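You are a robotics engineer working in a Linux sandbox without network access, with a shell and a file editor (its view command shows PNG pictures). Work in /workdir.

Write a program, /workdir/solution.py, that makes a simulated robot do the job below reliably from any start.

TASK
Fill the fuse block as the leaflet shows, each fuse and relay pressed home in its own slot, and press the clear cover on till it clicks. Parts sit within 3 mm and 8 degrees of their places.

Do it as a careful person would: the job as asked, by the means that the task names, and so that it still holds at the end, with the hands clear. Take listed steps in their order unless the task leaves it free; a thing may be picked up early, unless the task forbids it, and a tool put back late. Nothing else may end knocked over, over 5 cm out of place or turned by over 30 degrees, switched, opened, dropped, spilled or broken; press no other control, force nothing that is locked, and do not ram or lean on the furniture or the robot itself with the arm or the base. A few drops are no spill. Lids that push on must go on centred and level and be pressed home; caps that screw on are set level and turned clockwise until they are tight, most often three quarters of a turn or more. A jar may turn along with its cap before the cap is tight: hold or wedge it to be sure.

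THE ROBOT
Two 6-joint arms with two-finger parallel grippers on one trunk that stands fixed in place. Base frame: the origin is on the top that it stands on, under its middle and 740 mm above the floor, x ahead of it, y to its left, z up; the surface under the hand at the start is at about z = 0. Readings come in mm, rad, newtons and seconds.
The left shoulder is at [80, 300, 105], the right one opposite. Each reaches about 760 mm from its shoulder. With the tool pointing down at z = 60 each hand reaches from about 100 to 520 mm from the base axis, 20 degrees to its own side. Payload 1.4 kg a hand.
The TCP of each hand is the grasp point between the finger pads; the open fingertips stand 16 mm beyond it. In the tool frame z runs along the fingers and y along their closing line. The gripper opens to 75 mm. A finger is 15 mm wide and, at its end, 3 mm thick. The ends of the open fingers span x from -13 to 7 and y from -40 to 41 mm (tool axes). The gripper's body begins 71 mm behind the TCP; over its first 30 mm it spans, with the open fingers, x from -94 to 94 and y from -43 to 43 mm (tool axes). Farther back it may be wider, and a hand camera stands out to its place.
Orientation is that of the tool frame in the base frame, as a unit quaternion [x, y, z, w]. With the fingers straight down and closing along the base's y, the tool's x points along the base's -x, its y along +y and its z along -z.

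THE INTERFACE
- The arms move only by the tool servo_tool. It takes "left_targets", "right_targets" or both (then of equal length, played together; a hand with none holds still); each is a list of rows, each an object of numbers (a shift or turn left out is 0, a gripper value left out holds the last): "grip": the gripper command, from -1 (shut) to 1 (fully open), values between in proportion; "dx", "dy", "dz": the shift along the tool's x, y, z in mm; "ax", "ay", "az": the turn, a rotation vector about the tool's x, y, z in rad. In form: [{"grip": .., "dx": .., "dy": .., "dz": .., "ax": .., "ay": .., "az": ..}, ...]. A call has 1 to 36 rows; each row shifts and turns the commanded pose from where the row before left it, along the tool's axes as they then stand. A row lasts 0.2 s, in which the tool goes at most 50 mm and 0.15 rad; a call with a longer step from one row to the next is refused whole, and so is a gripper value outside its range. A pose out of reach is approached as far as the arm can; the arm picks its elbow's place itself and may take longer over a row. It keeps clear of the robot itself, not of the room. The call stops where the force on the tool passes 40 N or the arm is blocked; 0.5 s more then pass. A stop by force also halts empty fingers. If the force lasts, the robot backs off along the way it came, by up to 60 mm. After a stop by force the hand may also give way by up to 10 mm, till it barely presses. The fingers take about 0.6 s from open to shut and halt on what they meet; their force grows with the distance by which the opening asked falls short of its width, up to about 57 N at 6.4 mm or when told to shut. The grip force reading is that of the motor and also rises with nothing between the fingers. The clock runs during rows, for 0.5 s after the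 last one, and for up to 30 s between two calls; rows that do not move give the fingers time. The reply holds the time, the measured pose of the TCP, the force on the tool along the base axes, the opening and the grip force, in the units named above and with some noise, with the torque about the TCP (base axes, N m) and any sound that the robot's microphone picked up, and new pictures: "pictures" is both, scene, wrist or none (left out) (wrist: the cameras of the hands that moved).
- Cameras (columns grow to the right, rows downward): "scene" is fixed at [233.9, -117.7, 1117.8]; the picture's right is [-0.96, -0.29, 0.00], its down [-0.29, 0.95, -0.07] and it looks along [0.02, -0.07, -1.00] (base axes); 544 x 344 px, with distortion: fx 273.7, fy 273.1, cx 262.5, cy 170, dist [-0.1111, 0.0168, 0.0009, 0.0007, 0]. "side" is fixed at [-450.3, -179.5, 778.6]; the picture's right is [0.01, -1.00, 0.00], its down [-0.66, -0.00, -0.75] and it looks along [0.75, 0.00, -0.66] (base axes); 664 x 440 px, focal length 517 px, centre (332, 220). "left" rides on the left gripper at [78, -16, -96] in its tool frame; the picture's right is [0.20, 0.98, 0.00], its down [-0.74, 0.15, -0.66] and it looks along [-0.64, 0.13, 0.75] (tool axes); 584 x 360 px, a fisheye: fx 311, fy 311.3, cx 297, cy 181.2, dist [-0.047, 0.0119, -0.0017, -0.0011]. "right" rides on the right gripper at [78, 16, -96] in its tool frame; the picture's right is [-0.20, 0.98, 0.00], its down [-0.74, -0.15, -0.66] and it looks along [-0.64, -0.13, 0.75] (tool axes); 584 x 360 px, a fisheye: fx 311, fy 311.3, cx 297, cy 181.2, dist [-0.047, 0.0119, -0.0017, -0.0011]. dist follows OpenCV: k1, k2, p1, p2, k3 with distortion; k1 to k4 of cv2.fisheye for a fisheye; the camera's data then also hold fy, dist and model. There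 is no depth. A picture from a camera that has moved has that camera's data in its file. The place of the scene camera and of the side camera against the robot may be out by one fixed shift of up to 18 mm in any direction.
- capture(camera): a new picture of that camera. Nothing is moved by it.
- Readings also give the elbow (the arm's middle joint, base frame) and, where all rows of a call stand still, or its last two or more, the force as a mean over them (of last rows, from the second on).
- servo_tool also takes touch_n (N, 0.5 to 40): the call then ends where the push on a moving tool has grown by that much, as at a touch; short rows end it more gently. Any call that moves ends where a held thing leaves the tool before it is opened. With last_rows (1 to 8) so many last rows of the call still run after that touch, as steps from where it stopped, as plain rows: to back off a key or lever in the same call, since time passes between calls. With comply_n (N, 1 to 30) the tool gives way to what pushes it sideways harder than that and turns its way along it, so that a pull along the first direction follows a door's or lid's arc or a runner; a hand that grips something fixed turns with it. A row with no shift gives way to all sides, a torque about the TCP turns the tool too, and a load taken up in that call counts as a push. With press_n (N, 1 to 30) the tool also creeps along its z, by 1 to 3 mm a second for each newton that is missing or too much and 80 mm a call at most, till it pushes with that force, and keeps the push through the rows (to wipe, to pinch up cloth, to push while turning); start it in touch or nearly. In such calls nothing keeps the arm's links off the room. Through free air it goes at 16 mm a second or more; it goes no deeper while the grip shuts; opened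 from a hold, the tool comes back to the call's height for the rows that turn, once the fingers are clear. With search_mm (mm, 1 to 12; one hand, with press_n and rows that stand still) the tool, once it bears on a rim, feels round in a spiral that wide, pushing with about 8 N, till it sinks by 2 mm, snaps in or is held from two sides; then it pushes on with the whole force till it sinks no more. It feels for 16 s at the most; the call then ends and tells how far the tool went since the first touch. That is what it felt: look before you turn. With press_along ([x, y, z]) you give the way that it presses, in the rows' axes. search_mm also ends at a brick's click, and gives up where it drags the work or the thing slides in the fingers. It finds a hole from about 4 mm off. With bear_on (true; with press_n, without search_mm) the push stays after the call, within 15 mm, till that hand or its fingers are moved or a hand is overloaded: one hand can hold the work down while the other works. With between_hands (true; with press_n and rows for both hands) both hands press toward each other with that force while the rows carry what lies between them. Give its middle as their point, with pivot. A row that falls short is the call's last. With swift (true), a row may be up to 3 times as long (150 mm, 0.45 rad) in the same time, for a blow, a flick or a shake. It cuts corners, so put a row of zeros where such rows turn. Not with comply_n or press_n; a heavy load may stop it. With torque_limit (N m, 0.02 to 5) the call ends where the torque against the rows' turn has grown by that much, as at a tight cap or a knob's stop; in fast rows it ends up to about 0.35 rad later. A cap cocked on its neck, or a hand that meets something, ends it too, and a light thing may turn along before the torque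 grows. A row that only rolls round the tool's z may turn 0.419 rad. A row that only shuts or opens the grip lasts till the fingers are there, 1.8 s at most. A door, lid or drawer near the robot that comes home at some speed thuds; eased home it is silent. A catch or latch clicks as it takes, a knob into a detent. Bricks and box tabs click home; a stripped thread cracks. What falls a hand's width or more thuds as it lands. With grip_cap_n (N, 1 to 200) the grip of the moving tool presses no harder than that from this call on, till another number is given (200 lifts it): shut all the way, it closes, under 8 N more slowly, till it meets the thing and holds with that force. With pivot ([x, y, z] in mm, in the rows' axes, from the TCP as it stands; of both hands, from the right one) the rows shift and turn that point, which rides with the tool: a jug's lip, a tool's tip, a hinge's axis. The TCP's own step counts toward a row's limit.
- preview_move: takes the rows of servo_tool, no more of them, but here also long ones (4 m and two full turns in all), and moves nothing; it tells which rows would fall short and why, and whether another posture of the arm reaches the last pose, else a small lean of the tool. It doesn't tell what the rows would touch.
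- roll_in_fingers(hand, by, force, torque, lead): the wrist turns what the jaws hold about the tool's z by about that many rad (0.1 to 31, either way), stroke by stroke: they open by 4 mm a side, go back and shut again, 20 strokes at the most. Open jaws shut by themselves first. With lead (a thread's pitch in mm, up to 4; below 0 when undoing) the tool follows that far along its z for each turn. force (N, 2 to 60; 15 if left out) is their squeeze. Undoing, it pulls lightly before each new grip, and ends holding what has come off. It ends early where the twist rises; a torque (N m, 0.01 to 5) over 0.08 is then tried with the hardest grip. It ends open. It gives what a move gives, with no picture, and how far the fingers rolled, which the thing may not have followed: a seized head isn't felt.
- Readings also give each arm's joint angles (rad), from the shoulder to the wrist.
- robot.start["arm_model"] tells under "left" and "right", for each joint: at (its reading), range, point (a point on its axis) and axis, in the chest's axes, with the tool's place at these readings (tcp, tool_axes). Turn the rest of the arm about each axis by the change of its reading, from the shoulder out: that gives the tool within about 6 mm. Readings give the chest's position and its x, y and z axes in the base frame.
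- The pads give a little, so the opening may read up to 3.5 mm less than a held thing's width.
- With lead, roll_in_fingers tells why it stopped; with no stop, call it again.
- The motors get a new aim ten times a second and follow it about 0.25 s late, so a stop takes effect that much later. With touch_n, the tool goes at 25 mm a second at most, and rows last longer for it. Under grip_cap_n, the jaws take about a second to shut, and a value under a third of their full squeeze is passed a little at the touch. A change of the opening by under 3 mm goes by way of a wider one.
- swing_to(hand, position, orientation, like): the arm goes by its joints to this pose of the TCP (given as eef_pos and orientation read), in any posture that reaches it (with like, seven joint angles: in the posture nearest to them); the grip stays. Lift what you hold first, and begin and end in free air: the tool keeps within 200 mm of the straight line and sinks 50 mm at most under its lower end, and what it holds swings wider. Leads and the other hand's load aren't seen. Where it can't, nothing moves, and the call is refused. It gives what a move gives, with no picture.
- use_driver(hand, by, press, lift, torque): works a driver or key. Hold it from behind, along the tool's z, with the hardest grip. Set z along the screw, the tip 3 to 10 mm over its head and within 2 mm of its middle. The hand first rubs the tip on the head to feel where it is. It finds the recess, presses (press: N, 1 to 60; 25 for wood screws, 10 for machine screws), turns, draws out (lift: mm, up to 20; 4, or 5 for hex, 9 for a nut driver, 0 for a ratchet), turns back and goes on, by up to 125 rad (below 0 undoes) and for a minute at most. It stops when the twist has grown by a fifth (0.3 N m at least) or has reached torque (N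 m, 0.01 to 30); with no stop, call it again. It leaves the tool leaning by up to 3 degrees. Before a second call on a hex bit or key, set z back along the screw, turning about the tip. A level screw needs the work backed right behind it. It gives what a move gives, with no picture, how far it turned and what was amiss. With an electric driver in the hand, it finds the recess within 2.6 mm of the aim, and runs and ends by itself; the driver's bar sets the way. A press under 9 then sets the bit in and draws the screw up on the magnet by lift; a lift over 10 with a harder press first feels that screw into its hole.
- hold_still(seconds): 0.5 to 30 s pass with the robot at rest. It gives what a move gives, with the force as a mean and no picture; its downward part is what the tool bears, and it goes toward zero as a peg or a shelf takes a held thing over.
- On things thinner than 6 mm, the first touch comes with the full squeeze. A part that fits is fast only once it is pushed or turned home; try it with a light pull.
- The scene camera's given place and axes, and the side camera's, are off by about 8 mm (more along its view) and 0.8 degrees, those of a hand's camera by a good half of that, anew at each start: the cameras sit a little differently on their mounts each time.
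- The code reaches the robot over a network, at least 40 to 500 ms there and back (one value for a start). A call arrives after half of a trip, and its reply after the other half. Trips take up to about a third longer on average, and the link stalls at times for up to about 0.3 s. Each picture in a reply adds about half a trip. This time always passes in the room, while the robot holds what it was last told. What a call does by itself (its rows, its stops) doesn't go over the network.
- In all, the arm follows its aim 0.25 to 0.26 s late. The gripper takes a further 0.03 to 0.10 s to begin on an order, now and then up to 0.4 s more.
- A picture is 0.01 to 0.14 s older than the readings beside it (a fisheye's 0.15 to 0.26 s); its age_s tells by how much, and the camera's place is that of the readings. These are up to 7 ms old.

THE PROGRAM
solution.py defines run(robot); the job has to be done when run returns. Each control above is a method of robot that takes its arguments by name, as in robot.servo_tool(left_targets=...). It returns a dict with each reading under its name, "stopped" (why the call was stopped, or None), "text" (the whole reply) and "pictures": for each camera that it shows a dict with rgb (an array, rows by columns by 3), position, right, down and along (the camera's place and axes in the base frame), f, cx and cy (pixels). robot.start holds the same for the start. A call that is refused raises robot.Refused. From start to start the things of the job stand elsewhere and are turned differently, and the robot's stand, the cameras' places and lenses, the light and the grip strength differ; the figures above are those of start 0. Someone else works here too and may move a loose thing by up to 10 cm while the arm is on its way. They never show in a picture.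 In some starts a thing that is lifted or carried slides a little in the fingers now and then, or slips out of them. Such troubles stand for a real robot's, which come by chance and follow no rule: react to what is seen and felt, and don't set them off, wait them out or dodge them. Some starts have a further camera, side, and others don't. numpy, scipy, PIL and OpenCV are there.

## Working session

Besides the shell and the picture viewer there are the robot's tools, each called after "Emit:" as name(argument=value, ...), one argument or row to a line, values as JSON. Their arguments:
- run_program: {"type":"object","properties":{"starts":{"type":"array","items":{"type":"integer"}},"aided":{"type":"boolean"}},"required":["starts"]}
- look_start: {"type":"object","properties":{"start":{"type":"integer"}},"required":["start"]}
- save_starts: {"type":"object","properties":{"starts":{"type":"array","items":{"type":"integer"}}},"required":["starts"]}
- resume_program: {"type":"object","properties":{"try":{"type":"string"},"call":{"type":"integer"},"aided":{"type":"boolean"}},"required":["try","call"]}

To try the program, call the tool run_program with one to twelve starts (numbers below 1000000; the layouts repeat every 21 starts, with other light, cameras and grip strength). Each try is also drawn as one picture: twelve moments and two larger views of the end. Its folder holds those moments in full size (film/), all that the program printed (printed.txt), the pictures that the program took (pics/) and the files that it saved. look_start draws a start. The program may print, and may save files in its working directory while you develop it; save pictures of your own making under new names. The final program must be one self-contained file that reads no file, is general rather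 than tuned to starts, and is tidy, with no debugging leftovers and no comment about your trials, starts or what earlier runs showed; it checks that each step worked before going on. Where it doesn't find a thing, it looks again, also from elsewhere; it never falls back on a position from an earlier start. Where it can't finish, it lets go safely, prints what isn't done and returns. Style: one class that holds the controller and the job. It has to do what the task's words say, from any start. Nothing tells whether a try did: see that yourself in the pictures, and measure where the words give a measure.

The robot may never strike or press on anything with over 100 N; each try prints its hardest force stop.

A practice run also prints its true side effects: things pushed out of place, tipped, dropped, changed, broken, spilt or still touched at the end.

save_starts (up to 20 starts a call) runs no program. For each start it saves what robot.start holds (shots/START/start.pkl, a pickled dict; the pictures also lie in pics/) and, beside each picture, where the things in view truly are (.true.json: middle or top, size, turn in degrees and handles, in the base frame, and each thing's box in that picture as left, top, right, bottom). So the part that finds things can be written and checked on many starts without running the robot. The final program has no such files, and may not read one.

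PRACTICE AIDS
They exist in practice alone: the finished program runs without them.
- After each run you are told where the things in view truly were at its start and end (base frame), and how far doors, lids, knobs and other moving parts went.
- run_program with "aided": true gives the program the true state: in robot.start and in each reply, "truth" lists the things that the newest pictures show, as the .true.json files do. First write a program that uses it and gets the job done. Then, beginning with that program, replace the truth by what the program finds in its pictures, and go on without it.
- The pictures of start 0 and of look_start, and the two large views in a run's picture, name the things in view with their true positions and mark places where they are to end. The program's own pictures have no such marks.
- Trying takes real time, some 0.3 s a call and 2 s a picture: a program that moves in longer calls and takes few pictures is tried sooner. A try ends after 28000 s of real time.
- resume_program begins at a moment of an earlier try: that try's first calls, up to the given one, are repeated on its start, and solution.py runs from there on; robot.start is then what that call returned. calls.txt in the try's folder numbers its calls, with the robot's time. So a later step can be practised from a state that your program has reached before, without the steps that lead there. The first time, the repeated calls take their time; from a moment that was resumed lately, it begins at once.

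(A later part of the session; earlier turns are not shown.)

```bash
cd /workdir; ls; wc -l src/*; cat src/y_job*
```

```text
__pycache__
build.sh
cam.py
dev.py
dev3.py
devutil.py
e1.py
e2.py
e3.py
e4.py
e5.py
e6.py
exp.py
final.py
flt.sh
job.py
last.sh
pics
runs
shots
solution.py
src
src_045
start0
sum.sh
tmp
   343 src/a_head.py
   320 src/b_motion.py
   240 src/c_calib.py
    36 src/d_scene.py
   128 src/e_fit.py
   186 src/f_find.py
   239 src/f_parts.py
   221 src/g_plan.py
   232 src/h_hand.py
   176 src/y_job.py
  2121 total
    # ---- The job ----

    def draw_in(self, arm):
        """Shuts a hand and draws it straight in toward its shoulder, out of any nook that it starts in."""
        self.set_opening(arm, 0)
        outward = (self.tool(arm, arm.command)[:3, 3] - arm.base) * (1, 1, 0)
        self.move_by(arm, -unit(outward) * np.clip(np.linalg.norm(outward) - 210, 0, 120), 20)

    def use(self, arm):
        """Gives the table to one arm, with the other one parked; an arm is calibrated when it is first used."""
        if arm is not self.busy:
            self.travel(self.busy, self.busy.parked)
            self.busy = arm
        if not arm.calibrated:
            self.calibrate(arm)

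    def get_bearings(self):
        """Finds the block and the leaflet, and calibrates the arm that is nearer to the block."""
        view = self.make_view(self.reply["pictures"]["scene"])
        _, self.block = self.search_block(view, np.array([300.0, 0]), 480, np.arange(0, 360, 5) * DEG)
        self.balance(view, self.block)
        self.leaflet = self.find_leaflet([view], self.block @ pose((0, 270, -FACE_Z)),
                                         [((500, 340), 8, range(-24, 25, 2)), ((24, 24), 4, range(-2, 3))])
        behind = inverse(self.block) @ self.leaflet
        self.worker, self.helper = sorted(self.arms, key=lambda arm: np.linalg.norm(self.block[:3, 3] - arm.base))
        self.busy = self.helper
        self.draw_in(self.helper)
        self.use(self.worker)
        self.leaflet = self.block @ behind
        self.learn_labels(self.worker.sightings)
        for view in self.worker.sightings:
            view.pose = self.camera(self.worker, view.joints)
            self.mask_gripper(view)

    def choose_part(self, slot, last):
        """The loose part that is best for a slot; with none known, or one in doubt, the arms look over the table in turn."""
        for arm in (self.worker, self.helper, self.worker, None):
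            parts = [part for part in self.parts + [self.cover] if part and part.kind == slot.kind and not part.home]
            best = min((part for part in parts if part.colour == slot.colour), default=None,
                       key=lambda part: (part.failures // 3, not part.sure, part is not last, -round(part.frame[2, 2])))
            if arm is None or best and (best.sure or best.failures % 3 < 2):
                return best
            for part in parts:
                part.sure = False
            self.use(arm)
            self.survey([])

    def loose_near(self, place, reach, part):
        """The loose parts within reach of a place, apart from one, the nearest first."""
        others = [other for other in self.parts + [self.cover] if other and other is not part and not other.home]
        gaps = [distance_to_solids(place[None], [solid(other.frame, *each) for each in other.shape.boxes])[0] for other in others]
        return [others[index] for index in np.argsort(gaps) if gaps[index] < reach]

    def choose_move(self, part, slot):
        """The part to move next and its move: one that lies on the slot, the one given, or a neighbour in its way."""
        on_slot = self.loose_near(apply(self.block, slot.place[:3, 3]), part.shape.size[0] / 2 + 3, part)
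        for chosen in on_slot + [part] + self.loose_near(self.middle(part), 70, part):
            move = self.plan(chosen, slot if chosen is part else None)
            if move and not move.arm.calibrated:
                self.use(move.arm)
                return self.choose_move(part, slot)
            if move:
                return chosen, move
        part.sure = False
        raise Setback("no hand can take it")

    def make_move(self, part, move):
        """Takes a part and puts it down, or stands it in a slot; in a slot for its colour it is pressed home."""
        slot = move.target.slot
        self.use(move.arm)
        self.approach(part, move)
        part.sure = False
        self.failed_grips.append(part.frame @ move.pick)
        self.take(part, move)
        self.failed_grips.pop()
        if not slot:
            known = move.arm is self.worker and move.pick is move.grip and part.flat and part.colour in HUES
            self.put_down(part, move)
            part.sure = known and abs(part.frame[2, 1]) > 0.999
            return
        if slot.colour != part.colour:
            self.insert(part, move, ())
            return
        self.insert(part, move, PRESSES[1:])
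        if not self.latched:
            self.press_from_above(part)
        if not self.latched:
            raise Setback("it does not click home")
        part.frame, part.home, part.sure = move.target.frame, True, True
        slot.part, self.shyness = part, 0

    def recover(self, part, move):
        """Frees the hand after a setback; what it still holds goes back to where it came from."""
        arm, part.sure, part.width = move.arm, False, self.width(move.arm)
        self.use(arm)
        if self.tool(arm)[2, 3] < FACE_Z + 45:
            self.rise(arm, 40)
        if part.carried and part.width > 2.5:
            try:
                self.put_down(part, Record(arm=arm, target=Record(frame=move.source), release=move.opening))
            except Setback:
                pass
        if part.carried:
            frame = self.tool(arm) @ part.hold
            part.frame = shifted(frame, -self.height_above_support(part, frame) * Z)
            self.let_go(part, move)

    def work_on(self, slot, last):
        """Makes one move toward filling a slot; gives the part that it was made with."""
        part = move = None
        try:
            part = self.choose_part(slot, last)
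            if part is None:
                slot.tries = MOST_TRIES
                raise Setback("it is nowhere to be seen")
            part, move = self.choose_move(part, slot)
            self.make_move(part, move)
        except Setback as setback:
            print("%s %s: %s" % (slot.colour, slot.kind, setback))
            if part:
                part.failures += 1
            if move:
                self.recover(part, move)
        if part and not part.sure:
            self.find_again(part)
        return part

    def check_slots(self):
        """Looks at the block from above; a part whose top does not show in its slot is lost."""
        slots = self.slots[:-1]
        tops = [apply(slot.part.frame, grid(slot.part.shape.size[:2] * 0.6, 1).reshape(-1, 3) + slot.part.shape.size[2] * Z)
                for slot in slots]
        view = self.look_at([self.block[:3, 3]], (190, 240), lambda trial: (
            self.shows(trial, np.array([top.mean(0) for top in tops])).min() * unit(trial.pose[:3, 3] - self.block[:3, 3])[2] ** 4))
        for slot, top in zip(slots, tops) if view else ():
            pixels = project(view, top)
            colours = sample(view.colours, pixels)
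            shown = np.ptp(colours, axis=1) > 22 if slot.colour in HUES else colours.min(1) > 75
            self.trace('check', shown.mean(), sample(view.free, pixels).min())
            if sample(view.free, pixels).min() > 0.5 and shown.mean() < 0.15:
                self.parts = [part for part in self.parts if part is not slot.part]
                slot.part = None

    def fill_block(self):
        """Goes through the leaflet's steps in order; within a step, the slots nearest to the arm come first."""
        last = None
        while True:
            empty = [slot for slot in self.slots if not slot.part]
            step = [slot for slot in empty if slot.kind == empty[0].kind and slot.tries < MOST_TRIES]
            if not step:
                return
            slot = min(step, key=lambda slot: (slot.tries // 6, self.distance_to_slot(slot)))
            slot.tries += 1
            try:
                last = self.work_on(slot, last)
                if slot.kind != "cover" and all(each.part for each in self.slots[:-1]):
                    self.check_slots()
            except Setback as setback:
                print(setback)

    def run(self):
        try:
            self.get_bearings()
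            self.survey(list(self.worker.sightings))
            if len(self.parts) < len(PLAN):
                self.survey([])
            self.fill_block()
            self.travel(self.busy, self.busy.parked)
        except Setback as setback:
            print("Stopped:", setback)
        missing = ["%s %s" % (slot.colour, slot.kind) for slot in self.slots if not slot.part]
        print("Not done: " + ", ".join(missing) if missing else "All parts are home and the cover is on.")


def run(robot):
    FuseBlockJob(robot).run()
```

```bash
cd /workdir; cat src/g_plan*
```

```text
    # ---- Planning how to hold a part and where to take it ----

    def fixtures(self):
        """The frames and boxes of the block and the holders: what a part may lie on."""
        boxes = [box((*PLATE_SIZE, PLATE_Z), -FACE_Z * Z), box((*BODY_SIZE, LEDGE_Z), -FACE_Z * Z),
                 box((*FACE_SIZE, FACE_Z), -FACE_Z * Z), box((130, 30, 18), (0, 66, -31))]
        boxes += [box((14, 14, 17), (x, y, -FACE_Z)) for x in (-117, 117) for y in (-60, 60)]
        return [(self.block, each) for each in boxes] + [(each.frame, each.shape.boxes[0]) for each in self.holders]

    def obstacles(self, part, margin=2.0):
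        """The solids that the hand must miss when it takes a part, widened a little for what is not known."""
        solids = [solid(pose(), (-2000, -2000, -100), (2000, 2000, 0))] + self.backdrop()
        solids += [solid(frame, low - margin * (X + Y), high + margin * (X + Y)) for frame, (low, high) in self.fixtures()]
        for other in self.parts + [self.cover] * bool(self.cover):
            low, high = other.shape.corners.min(0), other.shape.corners.max(0)
            if other is part:
                solids += [solid(part.frame, *part.shape.boxes[1])] * (part is self.cover)
            elif other is self.cover:
                solids += [solid(other.frame, low - 2 - 2 * margin, high + 2 + 2 * margin) for low, high in other.shape.boxes]
            elif other.sure:
                solids.append(solid(other.frame, low - margin, high + margin))
            else:
                reach = np.linalg.norm(other.shape.size) / 2 + 3
                middle = apply(other.frame, other.shape.middle)
                solids.append(solid(pose(middle), (-reach, -reach, -middle[2]), (reach, reach, np.ptp(other.shape.corners[:, 2]) - middle[2])))
        return solids

    @staticmethod
    def resting(shape, axes, place):
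        """The pose of a part that rests with the given axes, its body's middle above a place."""
        return pose(place - axes @ shape.middle * (1, 1, 0) - (shape.corners @ axes[2]).min() * Z, axes)

    @staticmethod
    def ways_to_hold(frame):
        """Tool axes in a part's frame, with the jaws on two opposite faces and the fingers coming from above."""
        for axis, sign in product(range(3), (1, -1)):
            closing, first = sign * np.eye(3)[axis], np.roll(np.eye(3)[axis], 1)
            for angle in np.arange(0, 360, 5) * DEG if abs(frame[2, axis]) < 0.6 else ():
                along = np.cos(angle) * first + np.sin(angle) * np.roll(first, 1)
                if frame[2, :3] @ along < -0.3:
                    yield np.stack([np.cross(closing, along), closing, along], 1)

    @staticmethod
    def grip(part, axes, frames):
        """The tool's pose in a part's frame: deep on the body, but above what the part rests on in each frame."""
        shape = part.shape
        place = shape.middle - axes @ (TIP - (5 + shape.size[2] / 9) * Z) - abs(axes[2, 1]) * BLADE_LENGTHS[part.kind] / 2 * Z
        tips = FINGER_END @ axes.T
        for frame in frames:
            up = frame[2, :3]
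            floor = (shape.corners[:8] @ up).min() + (1.5 + shape.size[2] / 12) * (up[2] > 0.9)
            place = place + up * max(0.0, floor - ((tips + place) @ up).min())
        return pose(place, axes)

    def opening_for(self, arm, tool, width, solids, spare=0.0):
        """The widest useful opening with which the hand is clear at a pose, can shut and can rise, or None."""
        joints = self.joints_for(arm, tool, 0.04 + spare / 40)
        if joints is None or self.joints_for(arm, shifted(tool, 45 * Z)) is None:
            return None
        near = [each for each in solids if np.linalg.norm(np.maximum(np.abs(apply(each[0], tool[:3, 3])) - each[1], 0)) < 330]
        if distance_to_solids(apply(tool, self.hand_points(arm, width)[:2 * len(FINGER)]), near).min() < -2.5:
            return None
        for play in (14, 10, 7, 5):
            hand = self.hand_points(arm, min(width + play + spare, FULL_OPENING))
            gaps = self.gaps(arm, joints, near, hand)
            needed = np.full(len(gaps), 4.0 + spare)
            needed[:len(hand)] = np.linalg.norm((hand - TIP) * (1, 0, 1), axis=1) * (0.035 + spare / 100) - 0.8
            if (gaps > needed).all():
                return min(width + play, FULL_OPENING)
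            if (gaps - needed).min() < -5 - play / 2:
                break
        return None

    def strain(self, arm, tool, spare):
        """How awkward a pose of the tool is for an arm, the more so near one that has failed; endless if out of reach."""
        joints = self.joints_for(arm, tool, 0.04 + spare / 40)
        if joints is None:
            return np.inf
        repeats = sum(np.linalg.norm((tool - failed) * (20, 20, 20, 1)) < 25 for failed in self.failed_grips)
        return 4 * slant(tool) ** 2 + 0.03 * joints[5] ** 4 + 0.3 * max(0, 1 - joints[2]) + 2 * repeats

    def square_grips(self, part, frame, target):
        """The grips that lie square on a part, for taking it from a pose to a target.

        One for a slot leaves the blades free, and has the camera high over a part that lies, to judge its place well.
        """
        most = 72 if not target.slot else 27 if part is self.cover else 57
        for axes in self.ways_to_hold(frame):
            axis = int(np.abs(axes[:, 1]).argmax())
            unfit = target.slot and (axis == 2 or frame[2, 2] < 0.6 and frame[2, :3] @ axes[:, 0] < -0.35)
            if slant(target.frame[:3, :3] @ axes) < most * DEG and not unfit:
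                grip = self.grip(part, axes, (frame, target.frame))
                width = part.shape.size[axis] + (axis == 2) * BLADE_LENGTHS[part.kind]
                yield Record(axes=axes, grip=grip, pick=grip, width=width, span=width,
                             cost={"cover": (1, 0, 9), "relay": (0, 0, 3)}.get(part.kind, (0, 1, 3))[axis])

    def askew_grips(self, part, frame, target):
        """Grips for tight places, off a part's middle and askew, so that the part only squares up as the jaws shut."""
        squares, size = list(self.square_grips(part, frame, target)), part.shape.size
        for index in self.random.integers(len(squares), size=4000) if squares else ():
            square, off = squares[index], self.random.uniform(-1, 1, 4) * self.random.uniform(0.3, 1)
            shift = (0.5 * off[0] * np.abs(square.axes[:, 0]) @ size, 0, -size.min() * off[1] ** 2)
            pick = turned(square.grip @ pose(shift), turn(0.4 * (off[2] * X + off[3] * Z)), TIP)
            pads = apply(pick, TIP - 2.5 * Z + np.outer((-0.5, 0.5), square.width * Y)) - part.shape.middle
            if (np.abs(pads) * (1 - np.abs(square.axes[:, 1])) < size / 2).all():
                span = 2 * np.abs(apply(inverse(pick), part.shape.corners[:8 if part is self.cover else None])[:, 1]).max()
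                yield Record(**dict(vars(square), pick=pick, span=span, cost=square.cost + 5 * off @ off))

    def feasible(self, arm, frame, grips, solids, spare=0.0, most=30):
        """The easiest of the grips with which a hand can take a part from a pose."""
        grips, chosen = [Record(**vars(grip)) for grip in grips], []
        for grip in grips:
            grip.arm, grip.source, grip.cost = arm, frame, grip.cost + self.strain(arm, frame @ grip.pick, spare)
        for grip in sorted(grips, key=lambda grip: grip.cost):
            if len(chosen) < most and grip.cost < np.inf:
                grip.opening = self.opening_for(arm, frame @ grip.pick, grip.span, solids, spare)
                chosen += [grip] * bool(grip.opening)
        return chosen

    def find_move(self, grips, targets, solids, spare=0.0):
        """The easiest move that takes a part with one of the grips to one of the targets, or None."""
        options = [(grip.cost + self.strain(grip.arm, target.frame @ grip.grip, spare), grip, target)
                   for grip in grips for target in targets]
        for cost, grip, target in sorted(options, key=lambda option: option[0])[:60]:
            release = cost < np.inf and self.opening_for(grip.arm, target.frame @ grip.grip, grip.width, solids, spare)
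            if release:
                return Record(**dict(vars(grip), cost=cost, target=target, release=release))
        return None

    def free_places(self, part, solids):
        """Places where a part can be put down in the working arm's reach: on the block's face, then on the mat."""
        reach = min(np.linalg.norm(np.ptp(part.shape.corners, axis=0)), LID[1]) / 2 + 12
        face = apply(self.block, [(x, 33, 0) for x in (0, -35, 35, -70, 70)] if part.kind in ("small", "maxi") else np.zeros((0, 3)))
        mat = apply(self.block, grid((900, 600), 1 / 30).reshape(-1, 3)) * (1, 1, 0)
        local, out = apply(inverse(self.block), mat)[:, :2], np.linalg.norm((mat - self.worker.base)[:, :2], axis=1)
        inside = (local > BENCH_LOW + 60 + reach).all(1) & (local < BENCH_HIGH - 60 - reach).all(1)
        mat = mat[inside & (out > 165 + reach) & (out < 375 + reach) & (mat[:, 0] > 65 + reach) & (np.hypot(*mat.T[:2]) > 115 + reach)]
        room = np.minimum(distance_to_solids(mat + 5 * Z, solids[1:]), 85 + reach)
        mat = mat[np.argsort(-room)][:(room > reach).sum()]
        chosen = list(face[distance_to_solids(face + (reach + 1) * Z, solids) > reach - 1])
        for place in mat:
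            if all(np.linalg.norm(place - other) > 50 for other in chosen) and len(chosen) < 16:
                chosen.append(place)
        return chosen

    def seats(self, slot):
        """The targets that a slot offers: only a relay has a wrong way round."""
        return [Record(frame=self.block @ slot.place @ pose(axes=turn(Z * flip)), slot=slot)
                for flip in ((0,) if slot.kind == "relay" else (0, np.pi))]

    def move_onward(self, part, frame, slot, places, solids, spare=0.0):
        """The working arm's move that brings a part from a pose into its slot, or else turns it the right way up."""
        if frame[2, 2] > 0.6 or frame[2, 2] > -0.6 and part.kind != "relay":
            groups = [self.seats(slot)]
        else:
            # It is let go short of a quarter turn, and tips the rest of the way by itself.
            ups = [Y - 0.4 * Z, -Y - 0.4 * Z] if frame[2, 2] < -0.6 else [Z + 0.17 * frame[2, :3]]
            groups = [[Record(frame=self.resting(part.shape, turn(Z * yaw) @ raising(up), place), slot=None)
                       for place in places if place[2] < 1
                       for yaw in heading(place - self.worker.base) + np.arange(8) * np.pi / 4] for up in ups]
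        for targets in filter(None, groups):
            grips = self.feasible(self.worker, frame, self.square_grips(part, frame, targets[0]), solids, spare)
            move = self.find_move(grips, targets, solids, spare)
            if move:
                return move
        return None

    def move_aside(self, part, slot, places, solids):
        """A move that lays a part flat in a free place, if possible in one from which it can go onward; or None."""
        level = levelled(part.frame[:3, :3])
        for (ways, margin), arm in product(((self.square_grips, 2), (self.askew_grips, 1.5), (self.askew_grips, 0.5)),
                                           (self.worker, self.helper)):
            grips = self.feasible(arm, part.frame, ways(part, part.frame, Record(frame=pose(axes=level), slot=None)),
                                  self.obstacles(part, margin), most=15)
            fallback = None
            for place in places if grips else ():
                moves = []
                for yaw in np.arange(0, 360, 15) * DEG:
                    stage = Record(frame=self.resting(part.shape, turn(Z * yaw) @ level, place), slot=None)
                    clear = place[2] > 1 or distance_to_solids(apply(stage.frame, part.shape.points), solids[1:]).min() > 8
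                    first = clear and self.find_move(grips, [stage], solids)
                    onward = first and slot and self.move_onward(part, stage.frame, slot, places, solids, 4)
                    if onward:
                        moves.append((first.cost + onward.cost, yaw, first))
                    elif first and (fallback is None or first.cost < fallback.cost):
                        fallback = first
                if moves:
                    return min(moves)[2]
            if fallback:
                return fallback
        return None

    def slots_for(self, part, slot, solids):
        """The slots that a part may be taken to: its own, or for a fuse also an empty one in which to take a new grip.

        A fuse that lies goes in with the hand leaning, for which there may be no room beside the arm's post.
        """
        if part.colour not in HUES:
            return [slot]
        others = [other for other in self.slots if other.kind == slot.kind and not other.part and other is not slot]
        slots = [slot] + sorted(others, key=lambda other: -self.distance_to_slot(other))
        if part.frame[2, 2] > 0.6:
            return slots
        lying = pose(axes=turn(X * np.pi / 2))
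        for each in slots:
            for seat in self.seats(each):
                for grip in self.square_grips(part, lying, seat):
                    tool = seat.frame @ grip.grip
                    if slant(tool) > 48 * DEG and self.opening_for(self.worker, tool, grip.width, solids, 4):
                        return [each]
        return [slot]

    def distance_to_slot(self, slot):
        return np.linalg.norm(apply(self.block, slot.place[:3, 3]) - self.worker.base)

    def plan(self, part, slot):
        """The next move for a part: onward if that can be done, or else aside; None if no hand can take it."""
        solids = self.obstacles(part)
        places, slots = self.free_places(part, solids), self.slots_for(part, slot, solids) if slot else [None]
        moves = (self.move_onward(part, part.frame, each, places, solids) for each in slots if each)
        return next(filter(None, moves), None) or self.move_aside(part, slots[0], places, solids)
```

```bash
cd /workdir; cat tmp/t_dbg.py; grep -n -E "MOVE|HOME|RECOVER|FIND|SURVEY|:" runs/047_start64/out.txt | cut -c1-220 | tail -90
```

```text
import sys; sys.path.insert(0,'/workdir')
from devutil import *
def load(run,n):
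    d,n=pickle.load(open('/workdir/runs/%s/state_%d.pkl'%(run,n),'rb')); j=FuseBlockJob.__new__(FuseBlockJob); j.failed_grips=[]; vars(j).update(d); j.trace=lambda *a:None
    return j
def why(j,arm,tool,width,solids):
    q=j.joints_for(arm,tool)
    if q is None: return 'no ik %s'%solve_joints(arm.stand,tool)
    if j.joints_for(arm,shifted(tool,45*Z)) is None: return 'no rise'
    hand=j.hand_points(arm,width+5); g=j.gaps(arm,q,[],hand); d=distance_to_solids(apply(tool,hand),solids); c=distance_to_solids(apply(tool,j.hand_points(arm,width)[:2*len(FINGER)]),solids)
    need=np.full(len(g),4.); need[:len(hand)]=np.linalg.norm((hand-TIP)*(1,0,1),axis=1)*.035-.8; k=(g-need).argmin(); k2=(d-need[:len(hand)]).argmin()
    return 'q %s self %.1f at %s | things %.1f at %s | closed %.1f -> %s'%(q,(g-need)[k],hand[k] if k<len(hand) else k-len(hand),(d-need[:len(hand)])[k2],hand[k2],c.min(),j.opening_for(arm,tool,width,solids))
if __name__=='__main__':
    j=load('047_start64',553); print(j.shyness,j.failed_grips,j.block[:3,3],j.worker.stand[:3,3])
    p=[p for p in j.parts if p.kind=='maxi' and p.frame[2,2]>.9 and not p.home][0]; slot=j.slots[7]; solids=j.obstacles(p)
    for seat in j.seats(slot):
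        for g in j.square_grips(p,p.frame,seat):
            if slant(p.frame@g.pick)<36*DEG and round(slant(p.frame@g.pick)/DEG)%10==0:
                t=seat.frame@g.grip; print('xyz'[np.abs(g.axes[:,1]).argmax()],round(slant(t)/DEG),t[:3,2],'PICK',j.opening_for(j.worker,p.frame@g.pick,g.width,solids),'PLACE',why(j,j.worker,t,g.width,solids))
1:start 04:38:34
2:SURVEY 24 74
81:MOVE n 93 t 266 red small at [-199. -129.  -31.] right  x 0 0 open 33.10 33.10 HOME [ 70. -41.   0.]
92:      ! 109 299  ['heard: snap'] w 17.60
94:   HOME 305
95:MOVE n 113 t 305 blue small at [ -50. -105.  -31.] right  x 0 0 open 29.10 33.10 HOME [ 35. -41.   0.]
107:      ! 131 339  ['heard: snap'] w 17.70
109:   HOME 343
110:MOVE n 134 t 343 yellow small at [-355.   81.  -31.] right  x 30 30 open 33.10 33.10 HOME [  0. -41.   0.]
118:      ! 145 367  ['heard: thud'] w 31.60
119:RECOVER 146 dropped for practice w 0.00 True
120:FIND AGAIN 148 yellow small
135:MOVE n 164 t 404 yellow small at [-197.    1.  -24.] right  x 0 0 open 33.10 33.10 to [-5. 29.  3.]
141:MOVE n 177 t 430 yellow small at [ 0. 32.  3.] right  x 40 50 open 33.10 33.10 HOME [  0. -41.   0.]
155:      ! 209 480  ['heard: snap'] w 0.20
157:   HOME 484
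158:MOVE n 211 t 484 blue small at [ 102. -125.  -31.] right  y 5 5 open 19.10 19.10 HOME [-35. -41.   0.]
159:      ! 213 489  ["right hand out of reach, approached as far as the arm can: row 15 (row 15: the arm would meet the robot's body; short by 5.0 mm and 0.017 rad)"] w 19.10
160:      ! 215 494  ["right hand out of reach, approached as far as the arm can: row 16 (row 16: the arm would meet the robot's body; short by 4.0 mm and 0.017 rad)"] w 19.10
161:      ! 217 498  ["right hand out of reach, approached as far as the arm can: row 16 (row 16: the arm would meet the robot's body; short by 5.0 mm and 0.017 rad)"] w 19.10
162:RECOVER 217 there is no clear way w 19.10 False
163:FIND AGAIN 218 blue small
166:SURVEY 220 503
198:SURVEY 303 735
229:MOVE n 353 t 851 blue small at [ 102. -123.  -31.] right askew y 31 30 open 17.32 19.10 to [-0. 33.  7.]
235:FIND AGAIN 368 blue small
241:MOVE n 374 t 915 blue small at [ 3. 36.  3.] right  x 0 0 open 33.10 33.10 to [-6. 32.  3.]
247:MOVE n 387 t 942 blue small at [ 1. 34.  3.] right  x 40 50 open 33.10 33.10 HOME [-35. -41.   0.]
259:      ! 410 984  ['heard: snap'] w 17.90
261:   HOME 989
262:MOVE n 414 t 989 red small at [-331.  -71.  -31.] right  x 15 15 open 24.10 33.10 HOME [-70. -41.   0.]
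274:      ! 431 1025  ['heard: snap'] w 17.60
276:   HOME 1031
277:MOVE n 435 t 1031 green maxi at [-170.  148.  -40.] right  x 10 10 open 43.20 43.20 to [-8. 25.  4.]
283:MOVE n 448 t 1057 green maxi at [ 1. 35.  4.] right  x 0 0 open 43.20 43.20 to [-8. 25.  4.]
290:RECOVER 459 dropped for practice w 0.00 True
291:FIND AGAIN 461 green maxi
297:MOVE n 468 t 1091 green maxi at [-5. 26.  4.] right  x 0 0 open 43.20 43.20 to [-9. 27.  4.]
303:MOVE n 481 t 1116 green maxi at [-1. 34.  4.] right  x 40 50 open 43.20 43.20 HOME [-58. -10.   0.]
319:      ! 509 1170  ['heard: snap'] w 0.20
321:   HOME 1173
322:MOVE n 511 t 1173 green maxi at [ -59. -152.  -40.] right  x 0 0 open 43.20 43.20 to [-8. 26.  4.]
327:MOVE n 523 t 1200 green maxi at [ 0. 32.  4.] right  x 40 50 open 43.20 43.20 SLOT [ -0. -10.   0.]
338:FIND AGAIN 547 green maxi
344:MOVE n 553 t 1256 green maxi at [  1. -10.  18.] right  x 0 0 open 43.20 43.20 to [ 345. -135.  -31.]
350:FIND AGAIN 566 green maxi
356:MOVE n 572 t 1298 orange maxi at [-286.  120.  -40.] right  z 25 25 open 48.30 48.30 to [-8. 26.  4.]
362:MOVE n 586 t 1333 orange maxi at [ 1. 30.  4.] right  x 40 50 open 43.20 43.20 HOME [ -0. -10.   0.]
377:      ! 619 1387  ['heard: snap'] w 0.00
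379:   HOME 1390
380:MOVE n 621 t 1390 green maxi at [ 352. -130.  -39.] right  x 0 0 open 43.20 43.20 to [ 335. -138.  -40.]
386:MOVE n 634 t 1421 green maxi at [ 345. -137.  -40.] right  x 0 0 open 43.20 43.20 to [ 335. -138.  -40.]
392:MOVE n 647 t 1448 green maxi at [ 347. -135.  -40.] right  x 0 0 open 43.20 43.20 to [ 335. -138.  -40.]
397:MOVE n 659 t 1474 green maxi at [ 347. -136.  -40.] right  x 0 0 open 43.20 43.20 to [ 335. -138.  -40.]
403:MOVE n 672 t 1502 green maxi at [ 345. -136.  -40.] right  x 0 0 open 43.20 43.20 to [ 335. -138.  -40.]
409:MOVE n 685 t 1530 green maxi at [ 345. -135.  -40.] right  x 0 0 open 43.20 43.20 to [ 335. -138.  -40.]
414:END 1559 698 cpu 124 05:02:39
```

```bash
cd /workdir; cat src/b_motion.py
```

```text
class FuseBlockJob:
    """The controller of both arms, and the job that they do."""

    def __init__(self, robot):
        self.robot = robot
        self.reply = robot.start
        self.random = np.random.default_rng(0)
        self.arms = [self.make_arm(name, sign) for name, sign in (("right", 1), ("left", -1))]
        self.worker = self.helper = self.busy = None
        self.block = self.leaflet = self.cover = None
        self.holders, self.parts, self.failed_grips = [], [], []
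        self.latched, self.shyness = False, 0
        self.slots = [Record(kind=kind, colour=colour, place=pose((x, y, 0)), part=None, tries=0) for kind, colour, x, y in PLAN]
        self.slots.append(Record(kind="cover", colour="black", place=pose((LEDGE_Z + LID[2] - FACE_Z) * Z), part=None, tries=0))
        self.face, self.face_patches = self.draw_face()

    # ---- The arms' state ----

    def make_arm(self, name, sign):
        model = self.reply["arm_model"][name]
        base = np.array([*np.round(model["point"][0][:2], -1), round(self.reply["chest position"][2])])
        arm = Record(name=name, sign=sign, base=base, stand=pose(base), offsets=np.zeros(6), mount_error=np.zeros(6),
                     stand_error=np.zeros(5), lag=USUAL_LAG.copy(), opening=FULL_OPENING, load=np.zeros((0, 3)),
                     sightings=[], calibrated=False, adrift=False, parked=np.array([-sign * 1.95, -0.4, 1.7, 1.3, 0, 0]))
        arm.command, arm.joints = self.read_joints(arm), self.read_joints(arm)
        arm.mount = inverse(self.nominal(arm, arm.command)) @ self.make_view(self.reply["pictures"][name]).pose
        return arm

    def read_joints(self, arm):
        """The joint readings, with both arms counted alike and sharpened by the finer reading of the TCP."""
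        read = self.reply[arm.name + "_joint angles"]
        joints = np.array([arm.sign * read[0], read[1], read[3], read[4],
                           arm.sign * (read[5] - np.pi / 2), arm.sign * read[6]])
        lever = slopes(lambda values: self.nominal(arm, values)[:3, 3], joints)
        missing = self.reply[arm.name + "_eef_pos"] - self.nominal(arm, joints)[:3, 3]
        return joints + lever.T @ np.linalg.solve(lever @ lever.T + 1e4 * np.eye(3), missing)

    def take_reply(self, arm, reply, path=()):
        """Notes where the joints are now; the first one trails its motor on the side that it came from."""
        self.reply = reply
        for sound in re.findall(r"\w+", " ".join(re.findall(r"heard:(.*)", reply["text"]))):
            self.latched = LATCH_SOUNDS.get(sound, self.latched)
        read, swing = self.read_joints(arm), arm.joints[0]
        for angle in [joints[0] for joints in path if abs(joints[0] - read[0]) > 0.015] + [read[0]]:
            swing = np.clip(swing, angle - BACKLASH, angle + BACKLASH)
        arm.joints = np.r_[swing, read[1:]]

    @staticmethod
    def nominal(arm, joints):
        """The pose of the tool as the robot itself reckons it."""
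        return chain(pose(arm.base), joints)[-1]

    @staticmethod
    def frames(arm, joints):
        return chain(arm.stand, joints + arm.offsets + sag(joints))

    def tool(self, arm, joints=None):
        """The true pose of the tool."""
        return self.frames(arm, arm.joints if joints is None else joints)[-1]

    def camera(self, arm, joints=None):
        return self.tool(arm, joints) @ arm.mount @ nudge(arm.mount_error)

    @staticmethod
    def joints_for(arm, tool, spare=0.04):
        """The joint readings at which the tool truly has a pose, or None if it is out of reach."""
        joints = solve_joints(arm.stand, tool)
        if joints is None:
            return None
        joints = joints - arm.offsets
        joints = joints - sag(joints)
        inside = (joints > LOWER + spare).all() and (joints < UPPER - spare).all() and joints[2] > 0.33 + 8 * min(spare, 0.04)
        return joints if inside else None

    def posture(self, arm, tool):
        joints = self.joints_for(arm, tool, 0.0)
        if joints is None:
            raise Setback("a pose is out of reach")
        return joints

    def width(self, arm):
        return self.reply[arm.name + "_width"]

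    # ---- Keeping clear ----

    @staticmethod
    def hand_points(arm, opening):
        """Points on the outside of the gripper and its camera, in the tool frame."""
        finger = FINGER + opening / 2 * Y
        body = [(x, y, z) for x in np.linspace(-92, 8, 5) for y in np.linspace(-43, 43, 7) for z in (-68, -95)]
        stalk = np.linspace((-10, 0, -105), arm.mount[:3, 3], 5)
        housing = apply(arm.mount, corners((-13, -13, -22), (13, 13, 3)))
        return np.vstack([finger, finger * (1, -1, 1), body, stalk, housing])

    @staticmethod
    def link_balls(frames):
        """Balls that hold the arm's links, from the elbow to the gripper's motor: middles and radii."""
        forearm = apply(frames[2], np.linspace((-60, 0, 0), (-60, 0, 245), 6))
        wrist = np.vstack([frames[3][:3, 3], apply(frames[3], [(-45, 0, 74), (0, 0, 74)]),
                           apply(frames[5], [(0, 0, 30), (0, 0, 60)])])
        return np.vstack([forearm, wrist]), np.r_[np.full(6, 42), 42, 38, 38, 32, 32]

    def gaps(self, arm, joints, solids, hand):
        """How far each point of the arm stays from the solids and from the rest of the robot.

        The last gap is that of the wrist from the first joint's axis, near which the robot cannot follow rows.
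        """
        frames = self.frames(arm, joints)
        balls, radii = self.link_balls(frames)
        points = np.vstack([apply(frames[-1], hand), balls])
        radii = np.r_[np.zeros(len(hand)), radii]
        gaps = np.minimum(distance_to_rod(points, 0 * Z, 1200 * Z) - 40, distance_to_rod(points, 0 * Z, 60 * Z) - 52)
        for other in self.arms:
            foot = other.base * (1, 1, 0)
            post = np.minimum(distance_to_rod(points, foot, other.base) - 58,
                              distance_to_rod(points, foot + (0, -73, 35), foot + (0, 73, 35)) - 42)
            if other is arm:
                post = np.minimum(post, distance_to_rod(points, frames[1][:3, 3], frames[2][:3, 3]) - 38)
                post[len(hand):len(hand) + 7] = np.inf
            else:
                theirs = self.frames(other, other.command if arm is self.busy else other.parked)
                spine = [frame[:3, 3] for frame in theirs[1:4]] + [apply(theirs[-1], (0, 0, -50))]
                for start, end, radius in zip(spine, spine[1:], (50, 80, 115)):
                    post = np.minimum(post, distance_to_rod(points, start, end) - radius)
            gaps = np.minimum(gaps, post)
        outward = apply(inverse(frames[0]), frames[4][:3, 3])[0]
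        return np.r_[np.minimum(gaps - self.shyness, distance_to_solids(points, solids)) - radii, outward - 50]

    def room(self, arm, joints, solids, hand):
        return self.gaps(arm, joints, solids, hand).min()

    def furniture(self):
        """The solids that the arm passes over on its way, taken tall enough for any part on them."""
        solids = [solid(pose(), (-2000, -2000, -100), (2000, 2000, 40 if self.cover else 60))]
        solids.append(solid(self.block, (-100, -65, -FACE_Z), (100, 65, 30)))
        if self.cover and not self.cover.carried:
            solids.append(solid(self.cover.frame, (-105, -70, -LID[2]), (105, 70, 20)))
        return solids + self.backdrop()

    def backdrop(self):
        """The solids of the leaflet and of the wall behind it."""
        board = self.leaflet @ pose(axes=turn(-X * LEAN))
        return [solid(board, (-220, -2, -10), (220, 175, 305)),
                solid(self.block, (-2000, BENCH_HIGH[1], -100), (2000, 900, 2000))]

    # ---- Moving ----

    def rows(self, arm, path):
        """The steps of the tool that lead along a path of joint readings."""
        frames = [self.nominal(arm, joints) for joints in [arm.command] + list(path)]
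        return [dict(zip(("dx", "dy", "dz", "ax", "ay", "az"), map(float, difference(a, b))))
                for a, b in zip(frames, frames[1:])]

    def allowed(self, arm, path):
        """As much of a short path as the robot will follow, which keeps clear of itself."""
        if min(self.room(arm, joints, [], self.hand_points(arm, self.width(arm))) for joints in path) > 30:
            return path
        reply = self.robot.preview_move(**{arm.name + "_targets": self.rows(arm, path[:36])})
        short = re.search(r"fall short: row (\d+)", reply["text"])
        return path[:int(short[1]) - 1] if short else path

    def send(self, arm, path, still=0, **options):
        """Plays joint readings as rows of the tool, in as many calls as it takes; False if it was stopped."""
        rows = self.rows(arm, path) + [{"dx": 0.0} for _ in range(still)]
        rows[0]["grip"] = 2 * arm.opening / FULL_OPENING - 1
        pictures = options.pop("pictures", "none")
        for first in range(0, len(rows), 36):
            last = first + 36 >= len(rows)
            reply = self.robot.servo_tool(**{arm.name + "_targets": rows[first:first + 36]},
                                          pictures=pictures if last else "none", **options)
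            self.take_reply(arm, reply, path[first:first + 36])
            if reply["stopped"]:
                arm.command, arm.adrift = arm.joints, True
                return False
            short = re.search(r"out of reach.*?row (\d+)", reply["text"])
            if short and len(path):
                # The robot keeps clear of itself by more than was thought, and has dropped the remaining rows.
                row = min(first + int(short[1]), len(path))
                arm.command, arm.adrift = np.mean([arm.command, *path][row - 1:row + 1], 0), True
                self.shyness = min(self.shyness + 6, 24)
                return False
        if len(path):
            arm.command = path[-1]
        return True

    def in_steps(self, arm, start, goal, stride=30.0, twist=0.13):
        """The joint readings on the straight way between two postures, a row apart."""
        count = 1
        while True:
            path = np.linspace(start, goal, count + 1)
            frames = [self.nominal(arm, joints) for joints in path]
            steps = np.array([difference(a, b) for a, b in zip(frames, frames[1:])])
            excess = max(np.linalg.norm(steps[:, :3], axis=1).max() / stride,
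                         np.linalg.norm(steps[:, 3:], axis=1).max() / twist)
            if excess <= 1:
                return list(path[1:])
            count = int(count * excess) + 1

    def way_out(self, arm, joints, solids, hand, margin):
        """Postures that lead away from all that is near, until the arm is a margin clear; None if it is hemmed in."""
        def crowding(values):
            return np.log(np.exp(-self.gaps(arm, values, solids, hand) / 6).sum(keepdims=True))

        stops = [joints]
        while self.room(arm, stops[-1], solids, hand) < margin:
            if len(stops) > 20:
                return None
            step = -0.05 * unit(slopes(crowding, stops[-1], 0.01)[0] * (1, 1, 1, 1, 0.5, 0.5))
            stops.append(np.clip(stops[-1] + step, LOWER + 0.02, UPPER - 0.02))
        return stops

    def route(self, arm, goal, margin):
        """Postures that lead to the goal in free air, or None: straight, over a rise, or along random trees."""
        solids = self.furniture()
        hand = np.vstack([self.hand_points(arm, max(arm.opening, self.width(arm))), arm.load])
        first, last = (self.way_out(arm, joints, solids, hand, margin + 4) for joints in (arm.command, goal))
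        if first is None or last is None:
            return None

        def free(start, end):
            between = self.random.permutation(np.linspace(start, end, 2 + int(np.abs(end - start).max() / 0.04)))
            return all(self.room(arm, joints, solids, hand) >= margin for joints in between)

        def raised(joints):
            return np.clip(joints + (0, -0.14, 0, 0.04, 0, 0), LOWER + 0.05, UPPER - 0.05)

        start, end = first.pop(), last.pop()
        for stops in ([start, end], [start, raised((start + end) / 2), end], [start, raised(start), raised(end), end]):
            if all(free(a, b) for a, b in zip(stops, stops[1:])):
                return first + stops + last[::-1]
        trees = ([[start]], [[end]])
        for attempt in range(600):
            tree, other = trees[attempt % 2], trees[1 - attempt % 2]
            aim = self.random.uniform((-2.4, -1.0, 0.6, 0.2, -0.9, -1.9), (2.4, 0.8, 2.5, 1.5, 0.9, 1.9))
            branch = min(tree, key=lambda stops: np.linalg.norm((stops[-1] - aim)[:5]))
            new = branch[-1] + unit(aim - branch[-1]) * self.random.uniform(0.15, 0.7)
            if not (LOWER < new).all() or not (new < UPPER).all() or not free(branch[-1], new):
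                continue
            tree.append(branch + [new])
            meeting = min(other, key=lambda stops: np.linalg.norm((stops[-1] - new)[:5]))
            if free(new, meeting[-1]):
                stops = (tree[-1] + meeting[::-1])[::1 - 2 * (attempt % 2)]
                first.append(stops.pop(0))
                while stops:
                    stops = stops[next((i for i in range(len(stops) - 1, 0, -1) if free(first[-1], stops[i])), 0):]
                    first.append(stops.pop(0))
                return first + last[::-1]
        return None

    def restate_command(self, arm):
        """Sets the commanded pose anew, since a stop leaves it unknown by some millimetres."""
        tool = self.nominal(arm, arm.command)
        try:
            self.take_reply(arm, self.robot.swing_to(
                hand=arm.name, position=tool[:3, 3].tolist(), orientation=Rotation.from_matrix(tool[:3, :3]).as_quat().tolist(),
                like=[float(angle) for angle in self.reply[arm.name + "_joint angles"]]))
            arm.adrift = False
        except self.robot.Refused:
            pass

    def travel(self, arm, goal, **options):
        """Takes the arm through free air to a posture; where the robot shies from a way, it tries another."""
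        for _ in range(3):
            if arm.adrift:
                self.restate_command(arm)
            stops = self.route(arm, goal, 35) or self.route(arm, goal, 20) or self.route(arm, goal, 8)
            if stops is None:
                break
            if self.send(arm, [joints for a, b in zip(stops, stops[1:]) for joints in self.in_steps(arm, a, b)], **options):
                return
            if self.reply["stopped"]:
                raise Setback(self.reply["stopped"])
        raise Setback("there is no clear way")

    def glide(self, arm, goal, stride=15.0, lag=False, **options):
        """Takes the tool in a straight line to a pose, aiming off by its lag if asked; False if it was stopped."""
        start = self.tool(arm, arm.command)
        step = difference(start, self.tool(arm, self.posture(arm, goal) + arm.lag) if lag else goal)
        count = int(max(np.linalg.norm(step[:3]) / stride, np.linalg.norm(step[3:]) / 0.1)) + 1
        return self.send(arm, [self.posture(arm, start @ nudge(step * (i + 1) / count)) for i in range(count)], **options)

    def move_by(self, arm, shift, stride=4.0, **options):
        """Shifts the commanded pose in a straight line; False if the arm was stopped."""
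        return self.glide(arm, shifted(self.tool(arm, arm.command), shift), stride, **options)

    def rise(self, arm, height):
        """Takes the tool straight up, by as much of a height as is within reach."""
        tool = self.tool(arm, arm.command)
        for share in (1, 0.7, 0.4):
            if self.joints_for(arm, shifted(tool, share * height * Z), 0) is not None:
                self.move_by(arm, share * height * Z, 10)
                return

    def set_opening(self, arm, opening, **options):
        arm.opening = float(np.clip(opening, 0, FULL_OPENING))
        self.send(arm, [], still=2, **options)

    def shut(self, arm):
        """Shuts a hand in one go, which leaves a standing fuse no time to topple."""
        arm.opening = 0.0
        self.take_reply(arm, self.robot.servo_tool(**{arm.name + "_targets": [{"grip": -1.0}] * 2}))

    def settle(self, arm, goal, tolerance, tries=3):
        """Brings the tool to a pose by the same short way down, again and again, aiming off by what it missed."""
        target, near, above = (self.posture(arm, shifted(goal, height * Z)) for height in (0, 7, 14))
        for attempt in range(tries):
            path = self.in_steps(arm, arm.command, near + arm.lag, 15) if attempt else []
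            path += self.in_steps(arm, (path or [arm.command])[-1], above + SIDEWAYS + arm.lag, 15)
            path += list(np.array([(above + SIDEWAYS + near) / 2, near, (near + target) / 2, target]) + arm.lag)
            if not self.send(arm, path, still=1):
                raise Setback("the arm was stopped on its way")
            miss = apply(self.tool(arm), TIP) - apply(goal, TIP)
            self.trace('miss', miss)
            if np.linalg.norm(miss * (1, 1, 0.5)) < tolerance * (1 + 0.3 * attempt):
                return
            arm.lag = np.clip(arm.lag + (0.8 if attempt == 0 else 0.5) * (target - arm.joints), -0.04, 0.04)
        if np.linalg.norm(miss) > 7:
            arm.lag, arm.adrift = USUAL_LAG.copy(), True
            raise Setback("the hand does not get to its place")
```

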